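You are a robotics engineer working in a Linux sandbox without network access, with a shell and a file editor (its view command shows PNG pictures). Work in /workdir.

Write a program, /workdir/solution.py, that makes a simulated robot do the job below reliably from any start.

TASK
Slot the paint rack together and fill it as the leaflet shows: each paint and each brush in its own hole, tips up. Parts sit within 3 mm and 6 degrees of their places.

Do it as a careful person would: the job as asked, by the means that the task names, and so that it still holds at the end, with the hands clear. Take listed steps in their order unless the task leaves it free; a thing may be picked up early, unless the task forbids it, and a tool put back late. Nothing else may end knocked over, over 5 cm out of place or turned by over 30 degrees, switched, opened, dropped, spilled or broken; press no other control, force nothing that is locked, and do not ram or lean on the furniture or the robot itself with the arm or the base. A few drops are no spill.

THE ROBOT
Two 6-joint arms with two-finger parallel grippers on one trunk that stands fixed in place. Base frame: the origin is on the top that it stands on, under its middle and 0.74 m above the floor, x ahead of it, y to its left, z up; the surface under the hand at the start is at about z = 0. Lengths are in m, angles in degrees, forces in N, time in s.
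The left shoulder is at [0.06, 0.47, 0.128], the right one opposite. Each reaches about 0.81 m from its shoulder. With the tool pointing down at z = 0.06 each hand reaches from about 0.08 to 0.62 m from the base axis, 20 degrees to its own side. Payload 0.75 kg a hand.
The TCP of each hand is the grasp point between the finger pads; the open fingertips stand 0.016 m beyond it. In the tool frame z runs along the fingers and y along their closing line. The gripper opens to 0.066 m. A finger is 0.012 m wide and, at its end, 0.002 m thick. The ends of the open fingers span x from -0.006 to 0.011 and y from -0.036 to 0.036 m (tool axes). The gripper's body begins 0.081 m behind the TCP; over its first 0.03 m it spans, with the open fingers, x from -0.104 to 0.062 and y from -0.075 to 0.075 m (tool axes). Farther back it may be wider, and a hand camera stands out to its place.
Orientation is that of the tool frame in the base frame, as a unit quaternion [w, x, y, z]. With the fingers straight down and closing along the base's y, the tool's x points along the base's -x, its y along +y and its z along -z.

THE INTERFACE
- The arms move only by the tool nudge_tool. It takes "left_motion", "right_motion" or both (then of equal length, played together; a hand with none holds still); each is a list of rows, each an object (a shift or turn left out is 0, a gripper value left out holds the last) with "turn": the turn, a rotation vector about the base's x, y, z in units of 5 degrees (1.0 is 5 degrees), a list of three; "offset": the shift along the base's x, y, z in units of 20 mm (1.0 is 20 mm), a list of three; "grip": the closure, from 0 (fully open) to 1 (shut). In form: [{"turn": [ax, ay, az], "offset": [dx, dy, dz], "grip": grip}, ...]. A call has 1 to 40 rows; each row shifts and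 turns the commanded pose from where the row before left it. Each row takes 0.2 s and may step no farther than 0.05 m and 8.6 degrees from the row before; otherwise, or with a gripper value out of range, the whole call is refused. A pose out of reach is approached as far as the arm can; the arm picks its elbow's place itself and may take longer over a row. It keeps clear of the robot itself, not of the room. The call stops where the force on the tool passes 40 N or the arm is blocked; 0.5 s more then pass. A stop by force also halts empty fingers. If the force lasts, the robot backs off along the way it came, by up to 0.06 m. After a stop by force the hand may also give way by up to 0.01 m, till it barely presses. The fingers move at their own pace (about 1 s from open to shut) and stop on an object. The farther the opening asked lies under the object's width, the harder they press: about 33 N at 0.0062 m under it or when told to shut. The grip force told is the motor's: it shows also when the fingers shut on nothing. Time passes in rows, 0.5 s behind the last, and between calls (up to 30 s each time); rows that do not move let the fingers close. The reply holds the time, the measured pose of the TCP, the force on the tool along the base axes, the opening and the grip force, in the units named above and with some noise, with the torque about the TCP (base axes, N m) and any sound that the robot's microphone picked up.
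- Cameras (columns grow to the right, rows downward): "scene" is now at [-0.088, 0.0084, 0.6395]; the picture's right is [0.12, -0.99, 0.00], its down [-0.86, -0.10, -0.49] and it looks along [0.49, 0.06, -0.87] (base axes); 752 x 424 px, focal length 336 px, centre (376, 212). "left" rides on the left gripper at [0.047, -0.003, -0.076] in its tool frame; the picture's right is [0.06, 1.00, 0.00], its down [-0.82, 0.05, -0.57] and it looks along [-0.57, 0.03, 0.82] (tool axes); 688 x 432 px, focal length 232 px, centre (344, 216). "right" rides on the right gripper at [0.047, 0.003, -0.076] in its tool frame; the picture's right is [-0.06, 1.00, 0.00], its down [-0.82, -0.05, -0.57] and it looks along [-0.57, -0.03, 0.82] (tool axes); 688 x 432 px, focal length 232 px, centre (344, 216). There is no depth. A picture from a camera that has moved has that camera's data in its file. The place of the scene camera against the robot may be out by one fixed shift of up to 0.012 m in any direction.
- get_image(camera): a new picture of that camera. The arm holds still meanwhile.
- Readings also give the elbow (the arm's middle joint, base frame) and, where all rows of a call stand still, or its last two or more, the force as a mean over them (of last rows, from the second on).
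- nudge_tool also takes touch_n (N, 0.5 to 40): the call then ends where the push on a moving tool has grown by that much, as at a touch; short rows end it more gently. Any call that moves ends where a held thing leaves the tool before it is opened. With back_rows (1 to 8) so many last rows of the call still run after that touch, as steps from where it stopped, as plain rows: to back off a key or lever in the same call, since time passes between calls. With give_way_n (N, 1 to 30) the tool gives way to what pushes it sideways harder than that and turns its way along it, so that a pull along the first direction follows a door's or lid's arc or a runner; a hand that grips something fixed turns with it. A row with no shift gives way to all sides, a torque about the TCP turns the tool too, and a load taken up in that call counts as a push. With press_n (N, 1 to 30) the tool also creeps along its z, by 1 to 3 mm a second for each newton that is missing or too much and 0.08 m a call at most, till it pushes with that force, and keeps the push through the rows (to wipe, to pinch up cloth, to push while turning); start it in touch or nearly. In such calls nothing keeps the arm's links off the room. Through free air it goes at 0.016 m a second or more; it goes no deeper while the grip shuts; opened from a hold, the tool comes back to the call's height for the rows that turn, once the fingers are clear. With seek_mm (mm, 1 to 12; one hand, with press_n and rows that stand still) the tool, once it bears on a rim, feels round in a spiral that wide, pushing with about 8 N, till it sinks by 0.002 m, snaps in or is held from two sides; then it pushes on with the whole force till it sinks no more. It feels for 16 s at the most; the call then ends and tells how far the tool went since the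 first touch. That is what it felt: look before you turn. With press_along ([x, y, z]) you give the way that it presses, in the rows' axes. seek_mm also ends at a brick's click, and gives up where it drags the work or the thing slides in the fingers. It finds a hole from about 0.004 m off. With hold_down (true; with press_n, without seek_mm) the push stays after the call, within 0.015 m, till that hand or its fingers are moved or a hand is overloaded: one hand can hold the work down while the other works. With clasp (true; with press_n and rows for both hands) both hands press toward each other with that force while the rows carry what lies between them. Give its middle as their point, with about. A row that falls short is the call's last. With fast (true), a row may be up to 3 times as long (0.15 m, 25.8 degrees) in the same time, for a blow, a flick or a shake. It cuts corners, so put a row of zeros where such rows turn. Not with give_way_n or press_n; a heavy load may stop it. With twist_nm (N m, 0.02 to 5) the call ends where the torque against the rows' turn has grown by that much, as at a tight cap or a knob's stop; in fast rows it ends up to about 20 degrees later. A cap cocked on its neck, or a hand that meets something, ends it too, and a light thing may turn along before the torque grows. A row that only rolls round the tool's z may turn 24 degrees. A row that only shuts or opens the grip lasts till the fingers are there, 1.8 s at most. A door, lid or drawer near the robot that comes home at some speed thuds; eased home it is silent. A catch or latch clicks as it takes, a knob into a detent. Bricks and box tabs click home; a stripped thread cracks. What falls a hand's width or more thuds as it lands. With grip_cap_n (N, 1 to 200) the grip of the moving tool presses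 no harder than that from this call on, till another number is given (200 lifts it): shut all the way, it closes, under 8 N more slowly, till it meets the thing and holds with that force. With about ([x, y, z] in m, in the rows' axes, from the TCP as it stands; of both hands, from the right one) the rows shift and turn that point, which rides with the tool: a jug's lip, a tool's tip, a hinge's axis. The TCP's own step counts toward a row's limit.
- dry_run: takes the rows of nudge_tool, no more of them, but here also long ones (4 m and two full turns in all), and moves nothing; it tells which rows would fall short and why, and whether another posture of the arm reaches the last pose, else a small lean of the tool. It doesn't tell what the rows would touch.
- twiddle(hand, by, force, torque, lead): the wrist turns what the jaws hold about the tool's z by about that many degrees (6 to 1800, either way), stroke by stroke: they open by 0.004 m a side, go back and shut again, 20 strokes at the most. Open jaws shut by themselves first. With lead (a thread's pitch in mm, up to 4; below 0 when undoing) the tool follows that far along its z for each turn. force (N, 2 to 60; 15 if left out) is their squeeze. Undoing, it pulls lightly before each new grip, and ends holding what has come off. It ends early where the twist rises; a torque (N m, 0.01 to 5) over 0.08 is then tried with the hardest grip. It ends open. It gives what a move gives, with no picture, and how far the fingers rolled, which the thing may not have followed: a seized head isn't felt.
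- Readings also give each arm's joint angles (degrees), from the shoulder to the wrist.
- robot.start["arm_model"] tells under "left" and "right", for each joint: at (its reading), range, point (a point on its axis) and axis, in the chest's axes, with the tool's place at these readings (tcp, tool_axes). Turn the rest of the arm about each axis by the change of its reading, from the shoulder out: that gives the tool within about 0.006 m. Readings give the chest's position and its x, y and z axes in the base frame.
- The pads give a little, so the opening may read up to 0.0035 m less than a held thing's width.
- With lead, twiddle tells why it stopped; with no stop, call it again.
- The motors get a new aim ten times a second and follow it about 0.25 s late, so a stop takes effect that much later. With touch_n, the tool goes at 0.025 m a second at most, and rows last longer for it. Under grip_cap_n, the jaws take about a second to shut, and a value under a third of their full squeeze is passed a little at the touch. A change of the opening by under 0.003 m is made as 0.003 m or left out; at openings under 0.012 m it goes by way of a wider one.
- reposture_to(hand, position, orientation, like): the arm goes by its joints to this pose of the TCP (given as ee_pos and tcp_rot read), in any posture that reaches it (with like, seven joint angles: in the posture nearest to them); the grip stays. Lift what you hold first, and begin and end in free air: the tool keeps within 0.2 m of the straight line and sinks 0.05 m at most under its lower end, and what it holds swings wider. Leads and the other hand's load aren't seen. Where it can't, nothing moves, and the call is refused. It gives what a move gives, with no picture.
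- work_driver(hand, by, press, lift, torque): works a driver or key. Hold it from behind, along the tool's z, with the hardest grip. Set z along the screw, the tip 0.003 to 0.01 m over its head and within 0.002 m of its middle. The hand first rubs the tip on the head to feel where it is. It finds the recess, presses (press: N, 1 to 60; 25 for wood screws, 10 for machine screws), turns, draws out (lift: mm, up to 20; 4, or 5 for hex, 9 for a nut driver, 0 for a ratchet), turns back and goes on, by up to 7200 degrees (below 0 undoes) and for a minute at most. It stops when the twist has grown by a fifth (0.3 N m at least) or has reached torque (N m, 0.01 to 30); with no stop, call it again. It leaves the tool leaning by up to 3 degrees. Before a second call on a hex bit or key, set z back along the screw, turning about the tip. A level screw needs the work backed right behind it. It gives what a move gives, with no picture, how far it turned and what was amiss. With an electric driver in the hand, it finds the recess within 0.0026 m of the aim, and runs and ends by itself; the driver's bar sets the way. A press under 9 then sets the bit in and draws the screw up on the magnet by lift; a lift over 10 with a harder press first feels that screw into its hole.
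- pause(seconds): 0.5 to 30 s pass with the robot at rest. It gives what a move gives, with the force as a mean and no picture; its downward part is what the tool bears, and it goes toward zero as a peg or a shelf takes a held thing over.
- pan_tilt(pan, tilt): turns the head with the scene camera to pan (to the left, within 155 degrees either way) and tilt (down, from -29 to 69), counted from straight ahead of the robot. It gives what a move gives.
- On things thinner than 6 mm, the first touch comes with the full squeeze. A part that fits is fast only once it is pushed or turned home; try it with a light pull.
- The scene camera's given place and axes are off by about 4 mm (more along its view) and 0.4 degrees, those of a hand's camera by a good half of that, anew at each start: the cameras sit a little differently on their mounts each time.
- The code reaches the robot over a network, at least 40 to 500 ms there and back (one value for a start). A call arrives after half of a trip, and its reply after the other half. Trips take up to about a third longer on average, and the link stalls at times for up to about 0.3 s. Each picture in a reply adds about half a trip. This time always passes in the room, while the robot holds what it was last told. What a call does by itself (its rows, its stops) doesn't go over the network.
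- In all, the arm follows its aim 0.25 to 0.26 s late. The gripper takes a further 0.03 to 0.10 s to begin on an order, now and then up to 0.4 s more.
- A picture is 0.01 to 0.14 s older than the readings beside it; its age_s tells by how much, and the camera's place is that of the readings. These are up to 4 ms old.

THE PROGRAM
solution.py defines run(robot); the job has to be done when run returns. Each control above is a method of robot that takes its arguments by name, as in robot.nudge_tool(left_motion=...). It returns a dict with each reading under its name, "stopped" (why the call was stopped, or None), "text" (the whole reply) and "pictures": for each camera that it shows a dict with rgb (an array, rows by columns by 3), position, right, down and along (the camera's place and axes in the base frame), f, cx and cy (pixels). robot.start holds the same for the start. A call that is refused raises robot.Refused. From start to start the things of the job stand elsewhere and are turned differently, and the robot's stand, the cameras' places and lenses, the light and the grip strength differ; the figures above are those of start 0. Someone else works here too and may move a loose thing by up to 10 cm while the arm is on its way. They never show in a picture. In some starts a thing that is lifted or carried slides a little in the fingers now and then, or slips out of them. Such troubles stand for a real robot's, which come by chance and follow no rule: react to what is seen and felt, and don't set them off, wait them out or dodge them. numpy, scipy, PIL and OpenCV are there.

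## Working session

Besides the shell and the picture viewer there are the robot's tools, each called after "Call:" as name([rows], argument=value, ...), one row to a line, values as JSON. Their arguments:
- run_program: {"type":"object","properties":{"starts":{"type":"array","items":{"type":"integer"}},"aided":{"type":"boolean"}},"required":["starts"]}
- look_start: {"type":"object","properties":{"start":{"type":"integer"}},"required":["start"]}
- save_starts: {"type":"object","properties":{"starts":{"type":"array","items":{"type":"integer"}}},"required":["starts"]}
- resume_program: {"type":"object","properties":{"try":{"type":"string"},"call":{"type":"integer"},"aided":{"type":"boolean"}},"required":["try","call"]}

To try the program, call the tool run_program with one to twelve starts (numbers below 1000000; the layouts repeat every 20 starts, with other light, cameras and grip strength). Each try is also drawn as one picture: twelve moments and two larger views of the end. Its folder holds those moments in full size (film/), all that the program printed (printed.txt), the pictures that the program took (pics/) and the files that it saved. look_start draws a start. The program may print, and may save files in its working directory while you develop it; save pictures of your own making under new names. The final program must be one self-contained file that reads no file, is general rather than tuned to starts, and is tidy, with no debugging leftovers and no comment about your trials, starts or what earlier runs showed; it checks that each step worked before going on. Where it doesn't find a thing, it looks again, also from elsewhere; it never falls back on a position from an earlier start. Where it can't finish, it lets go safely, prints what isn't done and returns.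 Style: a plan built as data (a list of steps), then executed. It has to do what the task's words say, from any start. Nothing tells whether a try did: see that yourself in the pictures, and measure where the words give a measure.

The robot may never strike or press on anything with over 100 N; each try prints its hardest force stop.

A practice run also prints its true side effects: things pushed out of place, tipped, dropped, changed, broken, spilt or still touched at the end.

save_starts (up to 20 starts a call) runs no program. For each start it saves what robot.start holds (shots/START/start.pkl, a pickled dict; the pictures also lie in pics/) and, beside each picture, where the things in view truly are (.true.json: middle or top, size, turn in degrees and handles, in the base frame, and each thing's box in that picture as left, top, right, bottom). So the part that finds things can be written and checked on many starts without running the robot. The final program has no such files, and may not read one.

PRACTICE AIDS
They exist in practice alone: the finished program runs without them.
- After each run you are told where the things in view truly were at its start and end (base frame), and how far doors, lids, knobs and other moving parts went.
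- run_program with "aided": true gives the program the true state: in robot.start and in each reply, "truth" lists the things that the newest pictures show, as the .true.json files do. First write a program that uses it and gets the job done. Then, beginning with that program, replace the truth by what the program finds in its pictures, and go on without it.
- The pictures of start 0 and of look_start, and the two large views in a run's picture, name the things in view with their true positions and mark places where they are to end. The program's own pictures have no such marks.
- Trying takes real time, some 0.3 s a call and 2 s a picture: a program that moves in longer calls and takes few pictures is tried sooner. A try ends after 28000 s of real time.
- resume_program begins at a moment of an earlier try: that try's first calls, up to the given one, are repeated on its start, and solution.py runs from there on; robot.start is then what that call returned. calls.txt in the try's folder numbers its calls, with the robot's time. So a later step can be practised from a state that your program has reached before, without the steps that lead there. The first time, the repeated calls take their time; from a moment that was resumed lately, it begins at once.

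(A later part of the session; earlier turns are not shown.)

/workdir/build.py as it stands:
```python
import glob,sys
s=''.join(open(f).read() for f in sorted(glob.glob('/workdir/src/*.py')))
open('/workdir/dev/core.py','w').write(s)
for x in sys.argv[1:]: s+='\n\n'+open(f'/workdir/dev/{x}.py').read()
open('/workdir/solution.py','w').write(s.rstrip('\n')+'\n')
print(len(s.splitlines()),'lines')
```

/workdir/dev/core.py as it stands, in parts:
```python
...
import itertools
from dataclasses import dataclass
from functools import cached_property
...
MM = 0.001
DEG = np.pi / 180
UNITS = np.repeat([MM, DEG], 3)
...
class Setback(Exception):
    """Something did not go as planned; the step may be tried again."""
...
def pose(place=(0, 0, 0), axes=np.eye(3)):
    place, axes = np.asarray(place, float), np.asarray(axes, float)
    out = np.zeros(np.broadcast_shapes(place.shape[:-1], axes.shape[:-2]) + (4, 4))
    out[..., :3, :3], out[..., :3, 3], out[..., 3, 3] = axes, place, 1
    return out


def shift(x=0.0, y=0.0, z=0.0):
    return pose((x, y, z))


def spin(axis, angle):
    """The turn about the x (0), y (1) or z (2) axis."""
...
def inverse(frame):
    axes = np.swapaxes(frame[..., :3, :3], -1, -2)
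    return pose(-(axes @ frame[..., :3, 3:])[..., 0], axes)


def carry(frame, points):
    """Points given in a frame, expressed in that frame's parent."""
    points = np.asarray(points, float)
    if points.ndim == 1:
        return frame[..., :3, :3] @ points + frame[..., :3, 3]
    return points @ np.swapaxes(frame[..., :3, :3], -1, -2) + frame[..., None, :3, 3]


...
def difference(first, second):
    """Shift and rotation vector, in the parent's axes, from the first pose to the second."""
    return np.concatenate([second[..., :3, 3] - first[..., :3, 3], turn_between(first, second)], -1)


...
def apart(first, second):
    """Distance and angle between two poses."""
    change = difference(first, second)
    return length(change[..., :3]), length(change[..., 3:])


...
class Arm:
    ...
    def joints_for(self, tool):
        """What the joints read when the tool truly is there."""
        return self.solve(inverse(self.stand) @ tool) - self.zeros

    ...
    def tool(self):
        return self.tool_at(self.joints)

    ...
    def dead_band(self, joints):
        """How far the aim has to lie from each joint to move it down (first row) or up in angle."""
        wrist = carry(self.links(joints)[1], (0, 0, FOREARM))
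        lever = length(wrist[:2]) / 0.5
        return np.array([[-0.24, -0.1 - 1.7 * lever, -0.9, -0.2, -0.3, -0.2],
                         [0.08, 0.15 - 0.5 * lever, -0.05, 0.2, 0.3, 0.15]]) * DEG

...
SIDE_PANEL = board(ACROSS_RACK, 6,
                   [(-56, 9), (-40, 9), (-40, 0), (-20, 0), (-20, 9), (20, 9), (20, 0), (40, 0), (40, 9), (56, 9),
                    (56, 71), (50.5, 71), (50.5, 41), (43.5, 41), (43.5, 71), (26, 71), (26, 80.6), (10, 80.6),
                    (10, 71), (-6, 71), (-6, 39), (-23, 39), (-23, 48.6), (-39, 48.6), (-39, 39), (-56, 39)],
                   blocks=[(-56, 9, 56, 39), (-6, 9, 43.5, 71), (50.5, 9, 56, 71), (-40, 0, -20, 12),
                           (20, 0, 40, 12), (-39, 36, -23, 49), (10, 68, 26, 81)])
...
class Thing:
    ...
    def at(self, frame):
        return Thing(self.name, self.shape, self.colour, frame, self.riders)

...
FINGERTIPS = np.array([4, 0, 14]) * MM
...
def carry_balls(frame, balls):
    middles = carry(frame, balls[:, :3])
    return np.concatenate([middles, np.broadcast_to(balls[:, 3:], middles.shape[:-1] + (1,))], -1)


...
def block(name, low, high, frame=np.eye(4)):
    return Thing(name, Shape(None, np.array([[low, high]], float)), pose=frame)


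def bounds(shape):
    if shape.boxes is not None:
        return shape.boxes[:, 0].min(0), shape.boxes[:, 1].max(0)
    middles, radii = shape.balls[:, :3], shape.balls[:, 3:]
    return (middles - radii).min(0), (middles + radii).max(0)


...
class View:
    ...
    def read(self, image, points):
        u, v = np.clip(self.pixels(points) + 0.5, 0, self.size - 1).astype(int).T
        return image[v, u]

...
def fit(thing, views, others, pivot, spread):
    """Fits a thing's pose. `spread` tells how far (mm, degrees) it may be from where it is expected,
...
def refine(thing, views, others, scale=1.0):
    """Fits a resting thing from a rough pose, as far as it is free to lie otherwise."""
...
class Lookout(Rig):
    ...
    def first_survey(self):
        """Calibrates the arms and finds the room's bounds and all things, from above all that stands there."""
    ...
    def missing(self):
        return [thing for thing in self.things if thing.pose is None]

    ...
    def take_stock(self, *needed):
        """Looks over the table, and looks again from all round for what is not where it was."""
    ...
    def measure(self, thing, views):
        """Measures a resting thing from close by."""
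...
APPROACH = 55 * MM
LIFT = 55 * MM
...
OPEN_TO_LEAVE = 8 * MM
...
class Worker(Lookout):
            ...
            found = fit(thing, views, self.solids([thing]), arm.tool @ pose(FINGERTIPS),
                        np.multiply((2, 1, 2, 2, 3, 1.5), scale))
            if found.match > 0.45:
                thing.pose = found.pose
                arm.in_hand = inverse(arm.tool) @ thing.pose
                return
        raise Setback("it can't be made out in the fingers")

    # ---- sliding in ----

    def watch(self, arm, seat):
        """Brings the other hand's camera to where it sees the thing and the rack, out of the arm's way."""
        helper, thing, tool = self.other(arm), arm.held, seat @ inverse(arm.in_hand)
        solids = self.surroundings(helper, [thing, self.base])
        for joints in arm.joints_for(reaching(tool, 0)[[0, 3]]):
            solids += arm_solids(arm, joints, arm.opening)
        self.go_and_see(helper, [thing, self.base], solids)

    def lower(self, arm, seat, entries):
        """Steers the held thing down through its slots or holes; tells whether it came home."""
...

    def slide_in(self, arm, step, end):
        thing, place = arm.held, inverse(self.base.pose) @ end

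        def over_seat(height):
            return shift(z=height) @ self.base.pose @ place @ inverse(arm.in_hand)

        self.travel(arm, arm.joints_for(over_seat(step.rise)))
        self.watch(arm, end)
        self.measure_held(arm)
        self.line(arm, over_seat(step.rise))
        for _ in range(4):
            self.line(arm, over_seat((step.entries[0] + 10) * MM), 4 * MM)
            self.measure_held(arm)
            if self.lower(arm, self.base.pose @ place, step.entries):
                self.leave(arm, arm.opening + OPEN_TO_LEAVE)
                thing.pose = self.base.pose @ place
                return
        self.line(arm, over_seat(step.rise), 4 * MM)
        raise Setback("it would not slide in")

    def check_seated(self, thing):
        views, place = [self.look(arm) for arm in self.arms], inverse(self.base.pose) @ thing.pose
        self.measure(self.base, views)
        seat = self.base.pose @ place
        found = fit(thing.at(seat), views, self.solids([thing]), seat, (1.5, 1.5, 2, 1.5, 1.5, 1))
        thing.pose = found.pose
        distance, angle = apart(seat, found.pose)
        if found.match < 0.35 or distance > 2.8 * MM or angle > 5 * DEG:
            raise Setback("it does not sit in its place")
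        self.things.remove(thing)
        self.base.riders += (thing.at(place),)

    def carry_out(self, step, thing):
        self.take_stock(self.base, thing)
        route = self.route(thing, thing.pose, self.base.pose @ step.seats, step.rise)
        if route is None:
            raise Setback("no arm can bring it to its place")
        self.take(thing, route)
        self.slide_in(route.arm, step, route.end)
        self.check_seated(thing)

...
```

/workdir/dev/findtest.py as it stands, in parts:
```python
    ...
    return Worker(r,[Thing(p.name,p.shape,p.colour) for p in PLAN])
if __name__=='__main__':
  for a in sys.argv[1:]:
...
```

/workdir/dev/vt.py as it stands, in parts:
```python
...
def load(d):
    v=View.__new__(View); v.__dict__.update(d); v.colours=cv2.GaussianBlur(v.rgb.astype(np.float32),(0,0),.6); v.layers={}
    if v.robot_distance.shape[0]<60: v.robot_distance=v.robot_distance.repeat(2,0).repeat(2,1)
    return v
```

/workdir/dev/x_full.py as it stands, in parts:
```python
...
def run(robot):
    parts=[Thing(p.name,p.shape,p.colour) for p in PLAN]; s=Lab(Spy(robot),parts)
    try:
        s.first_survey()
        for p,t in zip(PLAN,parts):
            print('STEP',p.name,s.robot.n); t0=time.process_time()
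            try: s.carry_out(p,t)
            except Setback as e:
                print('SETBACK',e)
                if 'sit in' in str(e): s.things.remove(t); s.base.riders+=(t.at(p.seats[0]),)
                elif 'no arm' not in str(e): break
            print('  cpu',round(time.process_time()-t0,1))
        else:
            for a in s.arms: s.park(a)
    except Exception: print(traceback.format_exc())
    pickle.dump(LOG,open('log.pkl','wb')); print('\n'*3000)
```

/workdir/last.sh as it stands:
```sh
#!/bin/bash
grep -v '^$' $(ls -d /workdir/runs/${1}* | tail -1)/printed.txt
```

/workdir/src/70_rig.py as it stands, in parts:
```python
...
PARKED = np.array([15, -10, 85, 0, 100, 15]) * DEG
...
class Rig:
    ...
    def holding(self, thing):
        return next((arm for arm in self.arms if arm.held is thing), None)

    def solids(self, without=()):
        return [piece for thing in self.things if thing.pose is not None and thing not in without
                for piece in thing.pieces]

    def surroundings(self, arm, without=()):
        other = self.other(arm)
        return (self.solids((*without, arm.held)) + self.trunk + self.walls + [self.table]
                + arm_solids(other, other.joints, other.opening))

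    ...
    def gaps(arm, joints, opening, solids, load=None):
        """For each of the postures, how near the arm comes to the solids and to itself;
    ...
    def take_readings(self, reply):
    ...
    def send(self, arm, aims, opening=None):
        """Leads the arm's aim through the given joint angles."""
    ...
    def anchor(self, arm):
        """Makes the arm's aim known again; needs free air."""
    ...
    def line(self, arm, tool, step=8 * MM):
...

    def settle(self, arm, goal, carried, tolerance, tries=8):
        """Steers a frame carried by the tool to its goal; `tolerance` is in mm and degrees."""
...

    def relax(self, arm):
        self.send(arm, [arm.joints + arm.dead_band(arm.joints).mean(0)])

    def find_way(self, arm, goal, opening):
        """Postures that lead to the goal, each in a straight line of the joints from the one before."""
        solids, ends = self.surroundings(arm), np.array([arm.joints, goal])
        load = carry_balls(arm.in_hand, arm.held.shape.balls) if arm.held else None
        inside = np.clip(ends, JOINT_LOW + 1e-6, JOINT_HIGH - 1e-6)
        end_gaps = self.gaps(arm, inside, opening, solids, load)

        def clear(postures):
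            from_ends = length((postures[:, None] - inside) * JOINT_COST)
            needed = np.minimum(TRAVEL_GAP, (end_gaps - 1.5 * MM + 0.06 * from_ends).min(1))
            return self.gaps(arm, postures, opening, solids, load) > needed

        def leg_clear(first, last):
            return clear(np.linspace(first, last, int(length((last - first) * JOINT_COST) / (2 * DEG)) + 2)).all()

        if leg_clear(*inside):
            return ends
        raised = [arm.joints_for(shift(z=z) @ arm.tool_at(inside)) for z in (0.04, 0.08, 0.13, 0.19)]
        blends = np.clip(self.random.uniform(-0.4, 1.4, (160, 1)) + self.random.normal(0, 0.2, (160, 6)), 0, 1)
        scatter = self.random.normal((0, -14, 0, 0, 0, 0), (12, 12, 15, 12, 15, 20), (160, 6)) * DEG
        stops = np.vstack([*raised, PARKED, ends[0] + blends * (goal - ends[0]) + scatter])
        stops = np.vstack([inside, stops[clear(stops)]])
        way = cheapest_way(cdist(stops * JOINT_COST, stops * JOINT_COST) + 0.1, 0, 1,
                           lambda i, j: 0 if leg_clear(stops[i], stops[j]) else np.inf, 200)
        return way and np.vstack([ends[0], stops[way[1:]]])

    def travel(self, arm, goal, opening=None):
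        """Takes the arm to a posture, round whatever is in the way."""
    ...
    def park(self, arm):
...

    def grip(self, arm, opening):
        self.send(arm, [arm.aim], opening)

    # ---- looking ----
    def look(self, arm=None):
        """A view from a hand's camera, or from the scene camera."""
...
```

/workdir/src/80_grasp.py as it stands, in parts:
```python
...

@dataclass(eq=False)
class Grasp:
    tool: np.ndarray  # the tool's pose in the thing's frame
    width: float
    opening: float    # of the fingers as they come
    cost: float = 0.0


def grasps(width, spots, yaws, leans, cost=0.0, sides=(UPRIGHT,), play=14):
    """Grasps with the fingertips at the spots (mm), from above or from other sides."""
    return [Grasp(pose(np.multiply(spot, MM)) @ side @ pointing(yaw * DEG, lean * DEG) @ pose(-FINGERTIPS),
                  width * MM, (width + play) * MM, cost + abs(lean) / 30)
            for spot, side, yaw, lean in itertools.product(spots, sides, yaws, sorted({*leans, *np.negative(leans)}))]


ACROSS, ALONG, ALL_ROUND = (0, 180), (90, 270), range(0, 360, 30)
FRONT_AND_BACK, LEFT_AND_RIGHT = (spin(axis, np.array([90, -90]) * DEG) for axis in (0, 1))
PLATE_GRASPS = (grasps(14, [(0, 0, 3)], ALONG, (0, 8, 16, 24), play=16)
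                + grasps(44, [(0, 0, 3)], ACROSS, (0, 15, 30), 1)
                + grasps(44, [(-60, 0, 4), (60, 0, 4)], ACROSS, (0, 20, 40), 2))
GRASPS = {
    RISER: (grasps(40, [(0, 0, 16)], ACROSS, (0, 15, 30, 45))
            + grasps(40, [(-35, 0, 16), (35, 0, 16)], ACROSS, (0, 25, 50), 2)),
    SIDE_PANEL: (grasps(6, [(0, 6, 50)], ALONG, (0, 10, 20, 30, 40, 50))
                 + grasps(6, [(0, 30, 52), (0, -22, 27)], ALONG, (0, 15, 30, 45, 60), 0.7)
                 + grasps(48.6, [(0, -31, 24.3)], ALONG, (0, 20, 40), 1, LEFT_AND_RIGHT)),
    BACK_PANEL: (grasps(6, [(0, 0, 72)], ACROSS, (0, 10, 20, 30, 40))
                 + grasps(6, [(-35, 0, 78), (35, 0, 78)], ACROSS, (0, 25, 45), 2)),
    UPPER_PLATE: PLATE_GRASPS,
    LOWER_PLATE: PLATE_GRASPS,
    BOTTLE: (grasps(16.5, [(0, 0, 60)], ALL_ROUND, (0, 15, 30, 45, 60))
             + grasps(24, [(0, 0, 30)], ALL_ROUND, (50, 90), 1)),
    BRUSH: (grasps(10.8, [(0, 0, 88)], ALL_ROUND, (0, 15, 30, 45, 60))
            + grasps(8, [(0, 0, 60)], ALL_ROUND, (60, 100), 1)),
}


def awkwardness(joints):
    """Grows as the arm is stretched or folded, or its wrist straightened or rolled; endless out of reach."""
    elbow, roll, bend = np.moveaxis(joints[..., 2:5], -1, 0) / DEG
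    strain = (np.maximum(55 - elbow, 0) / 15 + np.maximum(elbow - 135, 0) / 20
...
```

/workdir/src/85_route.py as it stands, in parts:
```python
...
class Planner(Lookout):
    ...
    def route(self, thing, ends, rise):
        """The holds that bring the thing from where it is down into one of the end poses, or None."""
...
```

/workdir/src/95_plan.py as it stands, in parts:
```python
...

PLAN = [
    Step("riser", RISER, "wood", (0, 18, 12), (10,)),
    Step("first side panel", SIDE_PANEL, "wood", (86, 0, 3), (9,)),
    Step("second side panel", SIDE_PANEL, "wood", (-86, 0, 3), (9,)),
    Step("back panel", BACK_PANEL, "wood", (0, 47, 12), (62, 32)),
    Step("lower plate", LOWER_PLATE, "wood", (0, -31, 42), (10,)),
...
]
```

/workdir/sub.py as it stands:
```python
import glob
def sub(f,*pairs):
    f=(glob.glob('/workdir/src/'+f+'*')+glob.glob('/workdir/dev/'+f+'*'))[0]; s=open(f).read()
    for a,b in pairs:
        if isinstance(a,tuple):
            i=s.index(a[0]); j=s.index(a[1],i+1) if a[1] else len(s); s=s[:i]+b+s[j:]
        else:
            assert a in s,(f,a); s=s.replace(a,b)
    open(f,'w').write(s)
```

```bash
cd /workdir && python3 - <<'E'
from sub import sub
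sub('90',
(("@dataclass\nclass Step:","    # ---- sliding in ----"),'''@dataclass(eq=False)
class Step:
    picture: int    # of the leaflet; the steps of one picture may be taken in any order
    name: str
    shape: Shape
    colour: str
    place: tuple    # where its foot belongs in the rack (mm)
    entries: tuple  # the heights over that place (mm) at which it enters a slot or hole

    @property
    def rise(self):
        return max(self.entries[0] + 20, 52) * MM

    @property
    def seats(self):
        """The poses in the rack in which the thing is right."""
        turns = range(0, 360, 360 if self.shape is SIDE_PANEL else 180 if self.shape.profile is None else 15)
        return pose(np.multiply(self.place, MM)) @ spin(2, np.multiply(turns, DEG))


class Worker(Planner):
    # ---- taking and leaving ----

    def approach(self, thing, hold):
        arm, grasp = hold.arm, hold.grasp
        self.travel(arm, arm.joints_for(thing.pose @ grasp.tool @ shift(z=-APPROACH)), grasp.opening)

    def close_on(self, thing, hold):
        arm, grasp, tips = hold.arm, hold.grasp, pose(FINGERTIPS)
        for short in (14 * MM, 0):
            self.line(arm, thing.pose @ grasp.tool @ shift(z=-short), 4 * MM)
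            self.settle(arm, thing.pose @ grasp.tool @ shift(z=-short) @ tips, tips,
                        (2, 2, 4, 2, 2, 2) if short else (0.8, 0.8, 1, 1.5, 1.5, 1.5))
        self.grip(arm, 0)
        if abs(arm.opening - grasp.width) > 3 * MM:
            self.leave(arm, grasp.opening)
            raise Setback("the fingers did not close on it")

    def leave(self, arm, opening=None):
        arm.held = None
        self.grip(arm, opening or arm.opening + OPEN_TO_LEAVE)
        self.line(arm, arm.tool @ shift(z=-APPROACH), 4 * MM)

    def take(self, thing, hold):
        arm = hold.arm
        self.approach(thing, hold)
        self.measure(thing, [self.look(arm)])
        self.close_on(thing, hold)
        arm.held, arm.in_hand = thing, inverse(arm.tool) @ thing.pose
        self.line(arm, shift(z=LIFT) @ arm.tool, 4 * MM)

    def hand_over(self, thing, giver, taker):
        self.park(taker.arm)
        self.travel(giver.arm, giver.arm.joints_for(giver.end @ inverse(giver.arm.in_hand)))
        self.approach(thing, taker)
        self.measure_held(giver.arm, [self.look(arm) for arm in (*self.arms, None)])
        self.close_on(thing, taker)
        taker.arm.held, taker.arm.in_hand = thing, inverse(taker.arm.tool) @ thing.pose
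        self.leave(giver.arm, giver.grasp.opening)

    def get_hold(self, thing, holds):
        """Goes through the holds of a route and returns the last one."""
        if not self.holding(thing):
            self.take(thing, holds[0])
        for giver, taker in zip(holds, holds[1:]):
            self.hand_over(thing, giver, taker)
        return holds[-1]

    def measure_held(self, arm, views):
        """Measures how the thing sits in the fingers, also if it has slid in them."""
        thing = arm.held
        for scale in (1, 4):
            found = fit(thing, views, self.solids([thing]), arm.tool @ pose(FINGERTIPS),
                        np.multiply((2, 1, 2, 2, 3, 1.5), scale))
            if found.match > 0.45:
                thing.pose = found.pose
                arm.in_hand = inverse(arm.tool) @ thing.pose
                return
        raise Setback("it can't be made out in the fingers")

'''),
(("    def slide_in(",None),'''    def slide_in(self, arm, step, end):
        thing, place = arm.held, inverse(self.base.pose) @ end

        def over_seat(height):
            return shift(z=height) @ self.base.pose @ place @ inverse(arm.in_hand)

        def measure_both():
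            views = [self.look(each) for each in self.arms]
            self.measure(self.base, views)
            self.measure_held(arm, views)

        self.travel(arm, arm.joints_for(over_seat(step.rise)))
        self.watch(arm, end)
        measure_both()
        self.line(arm, over_seat(step.rise))
        for _ in range(4):
            self.line(arm, over_seat((step.entries[0] + 10) * MM), 4 * MM)
            measure_both()
            if self.lower(arm, self.base.pose @ place, step.entries):
                thing.pose = self.base.pose @ place
                return self.leave(arm)
        self.line(arm, over_seat(step.rise), 4 * MM)
        raise Setback("it would not slide in")

    def check_seated(self, thing):
        views, place = [self.look(arm) for arm in self.arms], inverse(self.base.pose) @ thing.pose
        self.measure(self.base, views)
        seat = self.base.pose @ place
        found = fit(thing.at(seat), views, self.solids([thing]), seat, (1.5, 1.5, 2, 1.5, 1.5, 1))
        thing.pose = found.pose
        distance, angle = apart(seat, found.pose)
        if found.match < 0.35 or distance > 2.8 * MM or angle > 5 * DEG:
            raise Setback("it does not sit in its place")
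        self.things.remove(thing)
        self.base.riders += (thing.at(place),)

    def carry_out(self, step):
        things = [thing for thing in self.things if (thing.shape, thing.colour) == (step.shape, step.colour)]
        things = [thing for thing in things if self.holding(thing)] or things
        self.take_stock(self.base, *things)
        routes = [(self.route(thing, self.base.pose @ step.seats, step.rise), thing) for thing in things]
        holds, thing = min(routes, key=lambda route: len(route[0]) if route[0] else np.inf)
        if not holds:
            raise Setback("no arm can bring it to its place")
        last = self.get_hold(thing, holds)
        self.slide_in(last.arm, step, last.end)
        self.check_seated(thing)


'''))
sub('70',(("    def relax(","    def find_way("),''),
('''        self.send(arm, [arm.aim], opening)
''','''        """Lets the arm rest where it is, then moves the fingers."""
        self.send(arm, [arm.joints + arm.dead_band(arm.joints).mean(0)])
        self.send(arm, [arm.aim], opening)
'''))
import re
s=open('src/95_plan.py').read()
for k,n in {'riser':2,'first':3,'second':3,'back':4,'lower':5,'upper':5,'black':6,'grey':6,'white':6,'yellow':6,'brown':7,'green':7,'orange':8,'teal':8}.items():
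    s=s.replace(f'Step("{k}',f'Step({n}, "{k}')
s=s.replace('first side','right side').replace('second side','left side')
open('src/95_plan.py','w').write(s)
sub('x_full',("for p,t in zip(PLAN,parts):","for p in PLAN:"),("s.carry_out(p,t)","s.carry_out(p)"),
("""                if 'sit in' in str(e): s.things.remove(t); s.base.riders+=(t.at(p.seats[0]),)
                elif 'no arm' not in str(e): break
""","                break\n"))
E
cat > dev/plantest.py <<'E'
import sys; sys.path.insert(0,'/workdir')
from dev.vt import *
import json,types
def world(n):
    r=types.SimpleNamespace(start=pickle.load(open(f'/workdir/shots/{n}/start.pkl','rb')))
    s=Worker(r,[Thing(p.name,p.shape,p.colour) for p in PLAN]); T={}
    for c in ['scene','left','right']:
        for t in json.load(open(f'/workdir/shots/{n}/pics/000_{c}.true.json'))['things']: T[(t['name'],tuple(t['centre']))]=t
    T=list(T.values()); br=[t for t in T if 'short' in t['name']]; sd=[t for t in T if 'side' in t['name']][0]
    T+=[dict(name='stand',centre=[*np.mean([b['centre'] for b in br],0)[:2],.02],yaw=br[0]['yaw']+90,tilt=0),dict(name='holder',centre=[*sd['centre'][:2],.0125],yaw=sd['yaw']+90,tilt=0),dict(name='leaflet',centre=[.58,0,.133],yaw=-91,tilt=0)]
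    for th in s.things:
        k='side' if 'side' in th.name else 'stand' if 'stand' in th.name else th.name.split()[0]
        t=[x for x in T if k in x['name']][0]; T.remove(t); c=np.array(t['centre'])
        if k=='base': c[2]=.006
        tl=spin(0,t['tilt']*DEG) if t['tilt']>10 else np.eye(4)
        th.pose=pose(c)@spin(2,t['yaw']*DEG)@tl@pose(-np.mean(bounds(th.shape),0))
    s.walls=[block("wall", (-2, 0.585, -1), (2, 2, 2)), block("wall", (0.69, -2, -1), (2, 2, 2))]
    for a in s.arms: a.joints=PARKED
    return s
def desc(h):
    z=h.grasp.tool[:3,2]; return f"{h.arm.side[0]}{np.round(carry(h.grasp.tool,FINGERTIPS)/MM).astype(int).tolist()}w{h.grasp.width*1000:.0f}l{np.arccos(-z[2].clip(-1,1))/DEG:.0f}".replace(' ','')
if __name__=='__main__':
  for n in map(int,sys.argv[1:]):
    s=world(n); out=[]; t0=time.time()
    for p in PLAN:
        t1=time.time()
        R=[(s.route(t,s.base.pose@p.seats,p.rise),t) for t in s.things if (t.shape,t.colour)==(p.shape,p.colour)]
        H,t=min(R,key=lambda r:len(r[0]) if r[0] else 99)
        if not H or len(H)>1 or H[0].grasp.cost>1.2: out.append(p.name.split()[0]+':'+('NONE' if not H else '>'.join(map(desc,H)))+(f'({time.time()-t1:.0f}s)' if time.time()-t1>3 else ''))
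        s.things.remove(t); s.base.riders+=(t.at(p.seats[0]),)
    print(n,round(time.time()-t0),' '.join(out),flush=True)
E
python3 build.py x_full; export OMP_NUM_THREADS=1 OPENBLAS_NUM_THREADS=1; (timeout 560 python3 dev/plantest.py 0 1 2 3 4 5 6 7 8 9 > v/p1.txt 2>&1 &  timeout 560 python3 dev/plantest.py 10 11 12 13 14 15 16 17 18 19 > v/p2.txt 2>&1; wait); cat v/p1.txt v/p2.txt
```

```text
1688 lines
0 1 right:r[0,30,52]w6l45
1 1 
2 1 
3 1 right:l[0,6,50]w6l40 white:l[0,0,60]w16l45
4 2 right:r[0,6,50]w6l50
5 2 lower:NONE upper:NONE teal:r[0,0,88]w11l45
6 1 
7 2 right:l[0,30,52]w6l45>r[0,6,50]w6l30
8 1 brown:l[0,0,30]w24l90>r[0,0,60]w16l0
9 1 left:l[0,6,50]w6l50
10 2 right:l[0,6,50]w6l40>r[0,-22,27]w6l30
11 1 
12 2 right:l[0,6,50]w6l50
13 1 upper:NONE teal:NONE
14 1 right:l[0,6,50]w6l40
15 1 
16 1 
17 1 upper:NONE
18 1 right:l[0,6,50]w6l40
19 2 right:l[0,6,50]w6l40>r[0,-22,27]w6l30
```

```bash
cd /workdir && python3 - <<'E'
from sub import sub
sub('90',("        self.check_seated(thing)\n",'''        self.check_seated(thing)

    def recover(self):
        """Brings both hands into free air after a setback."""
        self.take_readings(self.robot.pause(seconds=1))
        for arm in sorted(self.arms, key=lambda arm: arm.held is not None):
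            load = carry_balls(arm.in_hand, arm.held.shape.balls) if arm.held else None
            for _ in range(2):
                if self.gaps(arm, arm.joints, arm.opening, self.surroundings(arm), load) < 10 * MM:
                    self.line(arm, shift(z=LIFT) @ arm.tool if arm.held else arm.tool @ shift(z=-APPROACH), 4 * MM)
            if not arm.aim_known:
                self.anchor(arm)

    def attempt(self, step):
        try:
            self.carry_out(step)
            return True
        except Setback as setback:
            print(f"{step.name}: {setback}")
        for _ in range(3):
            with suppress(Setback):
                self.recover()
                break
        return False
'''))
sub('00',("from dataclasses","from contextlib import suppress\nfrom dataclasses"))
E
cat >> src/95_plan.py <<'E'
ATTEMPTS = 4


def run(robot):
    worker = Worker(robot, [Thing(step.name, step.shape, step.colour) for step in PLAN])
    worker.first_survey()
    for _, steps in itertools.groupby(PLAN, lambda step: step.picture):
        for _ in range(ATTEMPTS):
            steps = [step for step in steps if not worker.attempt(step)]
        if steps:
            break
    for arm in worker.arms:
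        worker.park(arm)
E
cat > dev/x_full.py <<'E'
import pickle,time,traceback
np.set_printoptions(suppress=True,linewidth=200,legacy='1.25',precision=1)
def show(T): return np.round(np.r_[T[:3,3]*1000,Rotation.from_matrix(T[:3,:3]).as_euler('xyz')/DEG],1)
class Spy:
    def __init__(s,r): s.r=r; s.start=r.start; s.Refused=r.Refused; s.truth={}; s.note(r.start); s.last=None; s.n=0; s.t=0; s.trace=[]
    def note(s,rep):
        for t in rep.get('truth') or []: s.truth[(t['name'],tuple(t['centre']) if 'side' in t['name'] else 0)]=t
    def __getattr__(s,k):
        def f(**kw):
            s.n+=1; rep=getattr(s.r,k)(**kw); s.note(rep); s.last=rep; s.t=rep.get('time',s.t)
            s.trace.append((s.n,k,kw,{a:b for a,b in rep.items() if a!='pictures'}))
            x=[l for l in rep['text'].split('\n') if not l.startswith(('left_','right_','chest','head','time','left joints','right joints'))]
            if x and k!='get_image': print('  !!',s.n,x,rep['left_width'],rep['right_width'])
            return rep
        return f
LOG=[]; W=[]
_fit=fit
def fit(t,views,others,pivot,spread):
    f=_fit(t,views,others,pivot,spread)
    if not W[0].quiet>1: print('   . fit' if W[0].quiet else '  fit',t.name,[v.id for v in views],difference(t.pose,f.pose)/UNITS,round(f.match,2),int(f.edges))
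    return f
_Worker=Worker
class Worker(_Worker):
    seat=None; quiet=0
    def __init__(s,r,*a): W.append(s); _Worker.__init__(s,Spy(r),*a)
    def look(s,a=None):
        v=_Worker.look(s,a); v.id=len(LOG); v.cam=a.side if a else 'scene'
        LOG.append(dict({k:x for k,x in v.__dict__.items() if k not in('colours','layers')},rgb=s.robot.last['pictures'][v.cam]['rgb'],things=[(t.name,t.pose) for t in s.solids()],truth=s.robot.last.get('truth'),call=s.robot.n,tools=[x.tool for x in s.arms])); return v
    def lower(s,a,seat,*e):
        n=s.robot.n; s.seat=seat
        try: r=_Worker.lower(s,a,seat,*e)
        finally: s.seat=None
        print(' lower',r,n,s.robot.n-n,show(inverse(seat)@a.held.pose),'tips',carry(inverse(a.in_hand),FINGERTIPS)/MM,a.opening); return r
    def send(s,a,*k,**kw):
        r=_Worker.send(s,a,*k,**kw)
        if s.seat is not None: print('   .',s.robot.n,show(inverse(s.seat)@a.held.pose),s.robot.last[a.side+'_wrist_force'])
        return r
    def get_hold(s,t,H):
        print(' route',s.robot.n,'>'.join(f"{h.arm.side[0]}{np.round(carry(h.grasp.tool,FINGERTIPS)/MM).astype(int).tolist()}w{h.grasp.width*1000:.0f}l{np.arccos(-h.grasp.tool[2,2].clip(-1,1))/DEG:.0f}".replace(' ','') for h in H)); return _Worker.get_hold(s,t,H)
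    def close_on(s,t,h):
        n=s.robot.n
        try: _Worker.close_on(s,t,h)
        finally: print('  closed',n,s.robot.n-n,show(inverse(t.pose@h.grasp.tool)@h.arm.tool),h.arm.opening)
    def review(s,V):
        s.quiet=1
        try: g=_Worker.review(s,V)
        finally: s.quiet=0
        if g: print('GONE',[t.name for t in g],[v.id for v in V])
        return g
    def identify(s,V):
        M=s.missing(); pickle.dump(([LOG[v.id] for v in V],list(s.robot.truth.values())),open(f'survey{s.robot.n}.pkl','wb')); s.quiet=2; t0=time.process_time(); _Worker.identify(s,V)
        print('FOUND',s.robot.n,round(time.process_time()-t0),'; '.join(t.name+(' NONE' if t.pose is None else f" {show(t.pose) if len(M)<5 else ''}{refine(t,V,s.solids([t])).match:.2f}") for t in M)); s.quiet=0
    def carry_out(s,p):
        print('STEP',p.name,s.robot.n,round(s.robot.t),round(time.time()-T0)); return _Worker.carry_out(s,p)
_run=run; T0=time.time()
def run(robot):
    try: _run(robot)
    except Exception: print(traceback.format_exc())
    print('END',W[0].robot.n,round(time.time()-T0),round(time.process_time()))
    pickle.dump(LOG,open('log.pkl','wb')); pickle.dump(W[0].robot.trace,open('trace.pkl','wb')); print('\n'*3000)
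E
python3 build.py x_full
```

```text
1737 lines
```

Call:
run_program(starts=[27,22,28], aided=true)

```text
start 27: the program ran to its end; ended at 3208 s after 1931 calls; force stops 0; side effects: none; picture: runs/018_start27/film.png
truly, at the start (base frame, m): slotted rack base middle [0.354, -0.009, 0.011], turned -86.0 degrees; riser block middle [0.209, -0.264, 0.015], turned -94.0 degrees; stepped side panel middle [0.35, 0.212, 0.046], turned -180.0 degrees; stepped side panel middle [0.308, 0.212, 0.046], turned -180.0 degrees; notched back panel middle [0.392, 0.212, 0.055], turned -90.0 degrees; upper hole plate middle [0.385, -0.259, 0.017], turned -94.0 degrees; lower hole plate middle [0.058, -0.208, 0.003], turned 76.0 degrees; black paint dropper middle [0.238, 0.122, 0.04], turned 150.0 degrees; grey paint dropper middle [0.289, 0.319, 0.04], turned 62.0 degrees; white paint dropper middle [0.223, -0.052, 0.04], turned -33.0 degrees; yellow paint dropper middle [0.236, 0.354, 0.04], turned -8.0 degrees; brown paint dropper middle [0.225, -0.124, 0.04], turned 128.0 degrees; green paint dropper middle [0.23, 0.183, 0.04], turned -15.0 degrees; short orange brush middle [0.515, -0.355, 0.074], turned -99.0 degrees; short teal brush middle [0.524, -0.303, 0.074], turned -99.0 degrees; slotted parts holder middle [0.35, 0.212, 0.013], turned -90.0 degrees
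truly, at the end (base frame, m): slotted rack base middle [0.353, -0.011, 0.011], turned -86.0 degrees; riser block middle [0.371, -0.01, 0.027], turned 94.0 degrees; stepped side panel middle [0.347, 0.074, 0.043], turned -86.0 degrees; stepped side panel middle [0.359, -0.097, 0.043], turned -86.0 degrees; notched back panel middle [0.4, -0.009, 0.062], turned 94.0 degrees; upper hole plate middle [0.371, -0.011, 0.077], turned 94.0 degrees; lower hole plate middle [0.323, -0.014, 0.045], turned 94.0 degrees; black paint dropper middle [0.367, 0.048, 0.082], turned 10.0 degrees; grey paint dropper middle [0.37, 0.008, 0.082], turned 115.0 degrees; white paint dropper middle [0.372, -0.032, 0.082], turned -14.0 degrees; yellow paint dropper middle [0.375, -0.072, 0.082], turned 62.0 degrees; brown paint dropper middle [0.321, 0.006, 0.052], turned 162.0 degrees; green paint dropper middle [0.324, -0.034, 0.052], turned -13.0 degrees; short orange brush middle [0.455, -0.512, 0.005], turned -174.0 degrees; short teal brush middle [0.532, -0.541, 0.005], turned 103.0 degrees; ribbed parts rest middle [0.346, -0.256, 0.007], turned -94.0 degrees

start 22: the program ran to its end; ended at 645 s after 376 calls; force stops 0; side effects: none; picture: runs/018_start22/film.png
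truly, at the start (base frame, m): slotted rack base middle [0.207, 0.018, 0.011], turned -64.0 degrees; riser block middle [0.041, -0.182, 0.015], turned 19.0 degrees; stepped side panel middle [0.34, 0.275, 0.046], turned -178.0 degrees; stepped side panel middle [0.298, 0.274, 0.046], turned -178.0 degrees; notched back panel middle [0.382, 0.277, 0.055], turned -88.0 degrees; upper hole plate middle [0.368, -0.227, 0.01], turned 89.0 degrees; lower hole plate middle [0.21, -0.286, 0.012], turned -69.0 degrees; black paint dropper middle [0.339, 0.136, 0.04], turned -90.0 degrees; grey paint dropper middle [-0.001, 0.185, 0.04], turned 9.0 degrees; white paint dropper middle [0.349, 0.031, 0.04], turned 167.0 degrees; yellow paint dropper middle [0.226, 0.411, 0.04], turned -41.0 degrees; brown paint dropper middle [0.174, 0.27, 0.04], turned 11.0 degrees; green paint dropper middle [0.382, -0.04, 0.04], turned 29.0 degrees; short orange brush middle [0.437, -0.296, 0.074], turned -109.0 degrees; short teal brush middle [0.454, -0.247, 0.074], turned -109.0 degrees; slotted parts holder middle [0.34, 0.275, 0.013], turned -88.0 degrees
truly, at the end (base frame, m): slotted rack base middle [0.208, 0.018, 0.011], turned -64.0 degrees; riser block middle [0.224, 0.027, 0.027], turned -64.0 degrees; stepped side panel middle [0.246, -0.058, 0.043], turned -64.0 degrees; stepped side panel middle [0.17, 0.096, 0.043], turned -64.0 degrees; notched back panel middle [0.25, 0.04, 0.062], turned 116.0 degrees; upper hole plate middle [0.224, 0.028, 0.077], turned 116.0 degrees; lower hole plate middle [0.225, -0.27, 0.012], turned -64.0 degrees; black paint dropper middle [0.339, 0.136, 0.04], turned -90.0 degrees; grey paint dropper middle [-0.001, 0.185, 0.04], turned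 9.0 degrees; white paint dropper middle [0.349, 0.031, 0.04], turned 167.0 degrees; yellow paint dropper middle [0.226, 0.411, 0.04], turned -41.0 degrees; brown paint dropper middle [0.174, 0.27, 0.04], turned 11.0 degrees; green paint dropper middle [0.382, -0.04, 0.04], turned 29.0 degrees; short orange brush middle [0.437, -0.296, 0.074], turned -109.0 degrees; short teal brush middle [0.454, -0.247, 0.074], turned -109.0 degrees; brush stand block middle [0.445, -0.272, 0.02], turned -19.0 degrees

start 28: the program ran to its end; ended at 204 s after 83 calls; force stops 0; side effects: none; picture: runs/018_start28/film.png
truly, at the start (base frame, m): slotted rack base middle [0.276, -0.022, 0.011], turned -11.0 degrees; riser block middle [0.073, -0.304, 0.015], turned 40.0 degrees; stepped side panel middle [0.321, 0.27, 0.046], turned -180.0 degrees; stepped side panel middle [0.279, 0.27, 0.046], turned -180.0 degrees; notched back panel middle [0.363, 0.27, 0.055], turned -90.0 degrees; upper hole plate middle [0.303, -0.249, 0.017], turned -101.0 degrees; lower hole plate middle [0.207, -0.226, 0.017], turned 81.0 degrees; black paint dropper middle [0.084, 0.218, 0.04], turned -110.0 degrees; grey paint dropper middle [0.101, 0.141, 0.04], turned 10.0 degrees; white paint dropper middle [0.452, 0.275, 0.04], turned -96.0 degrees; yellow paint dropper middle [0.155, 0.303, 0.04], turned 120.0 degrees; brown paint dropper middle [0.19, 0.379, 0.012], turned -117.0 degrees; green paint dropper middle [0.156, 0.23, 0.04], turned -175.0 degrees; short orange brush middle [0.424, -0.287, 0.074], turned -72.0 degrees; short teal brush middle [0.408, -0.238, 0.074], turned -72.0 degrees; slotted parts holder middle [0.321, 0.27, 0.013], turned -90.0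 degrees
truly, at the end (base frame, m): slotted rack base middle [0.276, -0.022, 0.011], turned -11.0 degrees; riser block middle [0.073, -0.304, 0.015], turned 40.0 degrees; stepped side panel middle [0.321, 0.27, 0.046], turned -180.0 degrees; stepped side panel middle [0.279, 0.27, 0.046], turned -180.0 degrees; notched back panel middle [0.363, 0.27, 0.055], turned -90.0 degrees; upper hole plate middle [0.303, -0.249, 0.017], turned -101.0 degrees; lower hole plate middle [0.207, -0.226, 0.017], turned 81.0 degrees; black paint dropper middle [0.084, 0.218, 0.04], turned -110.0 degrees; grey paint dropper middle [0.101, 0.141, 0.04], turned 10.0 degrees; white paint dropper middle [0.452, 0.275, 0.04], turned -96.0 degrees; yellow paint dropper middle [0.155, 0.303, 0.04], turned 120.0 degrees; brown paint dropper middle [0.19, 0.379, 0.012], turned -117.0 degrees; green paint dropper middle [0.156, 0.23, 0.04], turned -175.0 degrees; short orange brush middle [0.424, -0.287, 0.074], turned -72.0 degrees; short teal brush middle [0.408, -0.238, 0.074], turned -72.0 degrees; brush stand block middle [0.416, -0.263, 0.02], turned 18.0 degrees
```

```bash
cd /workdir; for r in 018 019 020; do echo == $r; ./last.sh $r | grep -v -e '^   \.' -e '^  fit' -e '^  closed' | cut -c1-330; done
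```

```text
== 018
FOUND 37 60 leaflet 0.86; base NONE; holder 0.94; brush stand 0.99; back panel 0.77; riser 0.98; right side panel 0.49; left side panel 0.52; lower plate 0.98; upper plate 0.96; black paint 0.85; grey paint 0.83; white paint 0.84; yellow paint 0.82; brown paint 0.86; green paint 0.79; orange brush 0.86; teal brush 0.78
STEP riser 37 76 144
FOUND 70 5 base [496.5 -87.4  -1.1   0.3   0.1 -88.7]0.56
riser: no arm can bring it to its place
STEP riser 71 193 199
riser: no arm can bring it to its place
STEP riser 75 196 203
riser: no arm can bring it to its place
STEP riser 79 200 207
riser: no arm can bring it to its place
END 83 211 82
== 019
== 020ls: cannot access '/workdir/runs/019*': No such file or directory
grep: /printed.txt: No such file or directory
ls: cannot access '/workdir/runs/020*': No such file or directory
grep: /printed.txt: No such file or directory
```

```bash
cd /workdir && cat > brief.sh <<'E'
#!/bin/bash
for d in $(ls -d /workdir/runs/${1}*); do echo "== $(basename $d)"; grep -v -e '^$' -e '^   \.' -e '^  fit' -e '^  closed' $d/printed.txt | cut -c1-${2:-200}; done
E
chmod +x brief.sh; ls -l --time-style=full-iso runs/018*/solution.py runs/018*/printed.txt | cut -c30-; ./brief.sh 018_start27 | head -90; ./brief.sh 018_start22
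```

```text
64 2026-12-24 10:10:21.288113438 +0000 runs/018_start22/printed.txt
27 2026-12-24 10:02:38.664101740 +0000 runs/018_start22/solution.py
48 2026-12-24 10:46:13.324167858 +0000 runs/018_start27/printed.txt
27 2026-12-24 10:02:38.929822768 +0000 runs/018_start27/solution.py
85 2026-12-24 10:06:11.664107126 +0000 runs/018_start28/printed.txt
27 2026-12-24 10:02:38.799237909 +0000 runs/018_start28/solution.py
== 018_start27
FOUND 37 62 leaflet 0.94; base 0.99; holder 0.96; brush stand 0.95; back panel 0.67; riser 0.99; right side panel 0.72; left side panel 0.63; lower plate 0.97; upper plate 0.96; black paint 0.87; grey
STEP riser 37 86 141
 route 40 r[0,0,16]w40l0
 lower True 62 11 [ 0.5  0.2 -0.1 -0.1 -0.  -0.1] tips [-0.5 -0.5 16.4] 0.0396
STEP right side panel 78 185 190
 route 83 l[0,30,52]w6l45>r[0,6,50]w6l30
 lower True 125 20 [-0.2  0.6  1.3 -0.4 -0.5  0.1] tips [-0.5  6.4 47.5] 0.0048
STEP left side panel 150 325 270
 route 156 l[0,6,50]w6l0
 lower False 173 25 [-0.7  1.7  7.6  0.2  0.1  0. ] tips [ 1.2  6.1 48.9] 0.0049
 lower True 201 21 [-0.1  1.5  0.1  0.   0.   0.3] tips [ 1.4  5.6 48.2] 0.0049
STEP back panel 227 451 345
 route 233 l[0,0,72]w6l20
 lower True 252 33 [ 0.9 -1.9  0.5  0.1 -0.1  0.2] tips [ 2.7  1.1 71.4] 0.0055
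STEP lower plate 290 558 408
 route 295 r[0,0,3]w14l0
 lower True 310 17 [-0.3  0.3 -0.3 -0.1 -0.1  0.1] tips [ 0.6 -0.5  3.3] 0.0125
STEP upper plate 332 637 456
 route 338 r[0,0,3]w14l8
 lower True 359 9 [-1.   0.4  0.   0.  -0.2 -0.1] tips [ 0.7 -0.6  3.2] 0.0133
STEP black paint 373 720 507
 route 379 l[0,0,60]w16l0
 lower False 401 22 [ 0.8  0.6 34.   0.2 -0.4 -0.1] tips [-0.3 -1.2 64.6] 0.0163
 lower False 426 19 [ 1.4 -0.1 34.3 -0.  -1.2 -0.8] tips [-0.4 -2.1 63.6] 0.0163
 lower False 448 19 [ 0.3 -1.3 33.5  0.1 -0.4  0. ] tips [-1.1 -2.4 63.4] 0.0163
 lower False 470 15 [ 0.7 -0.5 34.1 -0.  -1.3 -0. ] tips [-1.7 -2.9 62.8] 0.0163
black paint: it would not slide in
STEP grey paint 487 876 617
 route 493 l[0,0,60]w16l15
  !! 494 ['heard: thud'] 0.0302 0.066
 lower False 511 23 [-1.6  0.3  6.1  1.1  0.6 -0.1] tips [ 1.9  1.  52.8] 0.0159
 lower False 537 21 [-1.8  1.   7.4  0.7  1.  -0.5] tips [ 2.2  0.4 51.5] 0.0161
 lower False 561 19 [-1.3  0.4  6.9  1.   0.8  0.2] tips [ 2.   0.6 51.6] 0.0161
 lower False 583 22 [-3.2  1.5  8.1  1.1  0.8  0.3] tips [ 2.4  0.5 50.5] 0.0163
grey paint: it would not slide in
STEP white paint 607 1052 770
GONE ['black paint'] [111, 112, 113]
FOUND 628 4 black paint [ 375.8  363.9   12.3 -179.3   90.   120.8]0.90
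 route 628 r[0,0,60]w16l0
  !! 643 ['heard: thud'] 0.066 0.0161
 lower False 649 20 [ 1.4 -0.7 36.6 -0.3 -0.5 -0.9] tips [-1.1  0.5 61.6] 0.0163
 lower True 672 16 [ 0.5 -0.3  0.4 -0.3 -0.1  0.1] tips [-0.5  0.8 61.3] 0.0163
STEP yellow paint 693 1212 886
 route 699 l[0,0,60]w16l30
 lower False 721 24 [-0.4  0.   2.5  0.2  0.1 -0.7] tips [-0.5 -1.4 57. ] 0.0161
 lower False 748 32 [-0.6  1.   5.2  0.3  0.3 -0.4] tips [-0.6 -1.  54.1] 0.0161
 lower False 783 20 [-1.3  0.9 41.7  0.  -0.3 -0.4] tips [-0.3 -1.5 54.5] 0.0161
 lower False 806 18 [-0.9 -0.4 41.9  0.1  0.2 -1.5] tips [-0.1 -1.7 54. ] 0.0161
yellow paint: it would not slide in
STEP black paint 826 1399 1038
GONE ['grey paint'] [144, 145, 146]
FOUND 846 5 grey paint [408.3 389.6  12.   -1.   90.   -6.6]0.86
 route 846 l[0,0,60]w16l60
  !! 847 ['heard: thud, thud'] 0.0302 0.066
 lower False 871 28 [ 1.1 -0.6  3.   0.3 -0.4  0.3] tips [-2.8 -0.9 61.4] 0.0163
 lower False 902 21 [ 1.1 -1.2  2.7 -0.5 -0.   0.5] tips [-2.7 -1.1 61.9] 0.0163
 lower False 926 19 [ 1.  -1.2  1.8 -0.5 -0.2  0.2] tips [-2.2 -1.4 62.6] 0.0163
 lower True 948 7 [ 0.7 -0.6  0.8  0.3  0.   0.1] tips [-2.3 -1.4 63.7] 0.0163
STEP grey paint 960 1625 1207
GONE ['yellow paint'] [167, 168, 169]
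FOUND 993 4 yellow paint [ 324.2  392.7   12.5 -174.7   90.     3.9]0.86
 route 993 l[0,0,60]w16l60
 lower True 1017 13 [ 0.2 -1.6  1.1 -0.   0.3 -0.4] tips [-4.   1.4 61.4] 0.016
STEP yellow paint 1035 1796 1302
 route 1040 l[0,0,60]w16l60
 lower False 1066 23 [ 1.2 -0.9  1.5 -0.5 -0.5 -0.5] tips [-0.6 -0.6 63.1] 0.016
 lower False 1092 14 [ 1.3 -1.3  2.4 -0.5 -0.7 -0.2] tips [-0.2 -1.7 62.3] 0.016
 lower False 1109 24 [ 1.  -0.9  1.7 -0.2 -0.2 -0.3] tips [-1.6 -1.1 63.1] 0.016
 lower False 1136 15 [ 1.9 -1.1 39.8 -0.8 -0.4 -0.7] tips [-2.2 -0.4 61.6] 0.016
yellow paint: it would not slide in
STEP yellow paint 1153 1965 1466
 route 1159 l[-2,0,62]w16l59
 lower False 1168 23 [ 0.6 -1.2  3.7 -0.5 -0.2 -0.4] tips [-2.7  0.1 60.6] 0.016
 lower False 1194 18 [ 0.8 -1.3  3.9 -0.5 -0.3 -0.3] tips [-3.2  0.4 60.4] 0.016
 lower False 1215 19 [ 1.  -1.7  2.  -0.5 -0.7 -0.6] tips [-3.2  0.2 62.3] 0.016
 lower True 1237 17 [ 2.  -1.9  1.2 -0.  -0.7 -0.4] tips [-2.  -0.9 63.8] 0.016
STEP brown paint 1259 2118 1640
 route 1265 r[0,0,60]w16l0
 lower True 1285 13 [ 0.3 -0.3  0.7 -0.  -0.2  0.2] tips [-1.1  0.8 59.1] 0.0161
brown paint: it does not sit in its place
STEP green paint 1304 2206 1701
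 route 1310 l[0,0,60]w16l15
 lower True 1335 16 [ 0.7 -0.6  1.   0.2  0.4 -0.9] tips [ 3.7 -4.5 57.4] 0.0163
STEP brown paint 1356 2297 1780
 route 1361 l[0,0,60]w16l0
 lower True 1382 20 [ 1.3 -0.7  0.7  0.3 -0.3 -0.9] tips [-0.  -1.4 63.3] 0.0163
STEP orange brush 1407 2385 1866
 route 1413 r[0,0,88]w11l15
 lower False 1444 33 [-1.1 -0.   3.2  1.1  1.2 -0.7] tips [-4.9  0.6 77.3] 0.0094
== 018_start22
FOUND 37 62 leaflet 0.86; base 0.99; holder 0.91; brush stand 0.99; back panel 0.70; riser 0.99; right side panel 0.50; left side panel 0.49; lower plate 0.94; upper plate 0.96; black paint 0.84; grey
STEP riser 37 79 142
 route 40 r[0,0,16]w40l0
 lower True 58 18 [-0.7  0.7  0.3  0.   0.   0.1] tips [ 0.8  0.4 16.3] 0.0399
STEP right side panel 81 173 192
 route 86 l[0,6,50]w6l0
 lower True 101 16 [ 0.2 -0.3 -0.2 -0.1 -0.  -0.2] tips [ 0.9  5.4 49. ] 0.005
STEP left side panel 122 248 235
 route 127 l[0,6,50]w6l0
 lower True 142 21 [ 0.4 -0.4  0.  -0.5  0.1 -0.2] tips [ 0.7  4.2 49. ] 0.005
STEP back panel 168 325 280
 route 173 l[0,0,72]w6l0
 lower True 192 35 [-0.6 -0.8 -0.2 -0.2  0.3 -0.1] tips [-1.7  0.8 72.6] 0.0053
STEP lower plate 232 417 341
 route 237 r[0,0,3]w14l0
lower plate: the fingers did not close on it
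STEP upper plate 255 457 360
 route 259 r[0,0,3]w14l0
 lower True 276 25 [ 2.4 -0.7 -0.5 -0.3 -0.1  0.1] tips [-0.7 -0.7  4.6] 0.0125
STEP lower plate 306 531 407
 route 312 r[0,0,3]w14l0
lower plate: the fingers did not close on it
STEP lower plate 330 578 428
 route 334 r[0,0,3]w14l0
lower plate: the fingers did not close on it
STEP lower plate 352 609 443
 route 356 r[0,0,3]w14l0
lower plate: the fingers did not close on it
END 376 461 90
```

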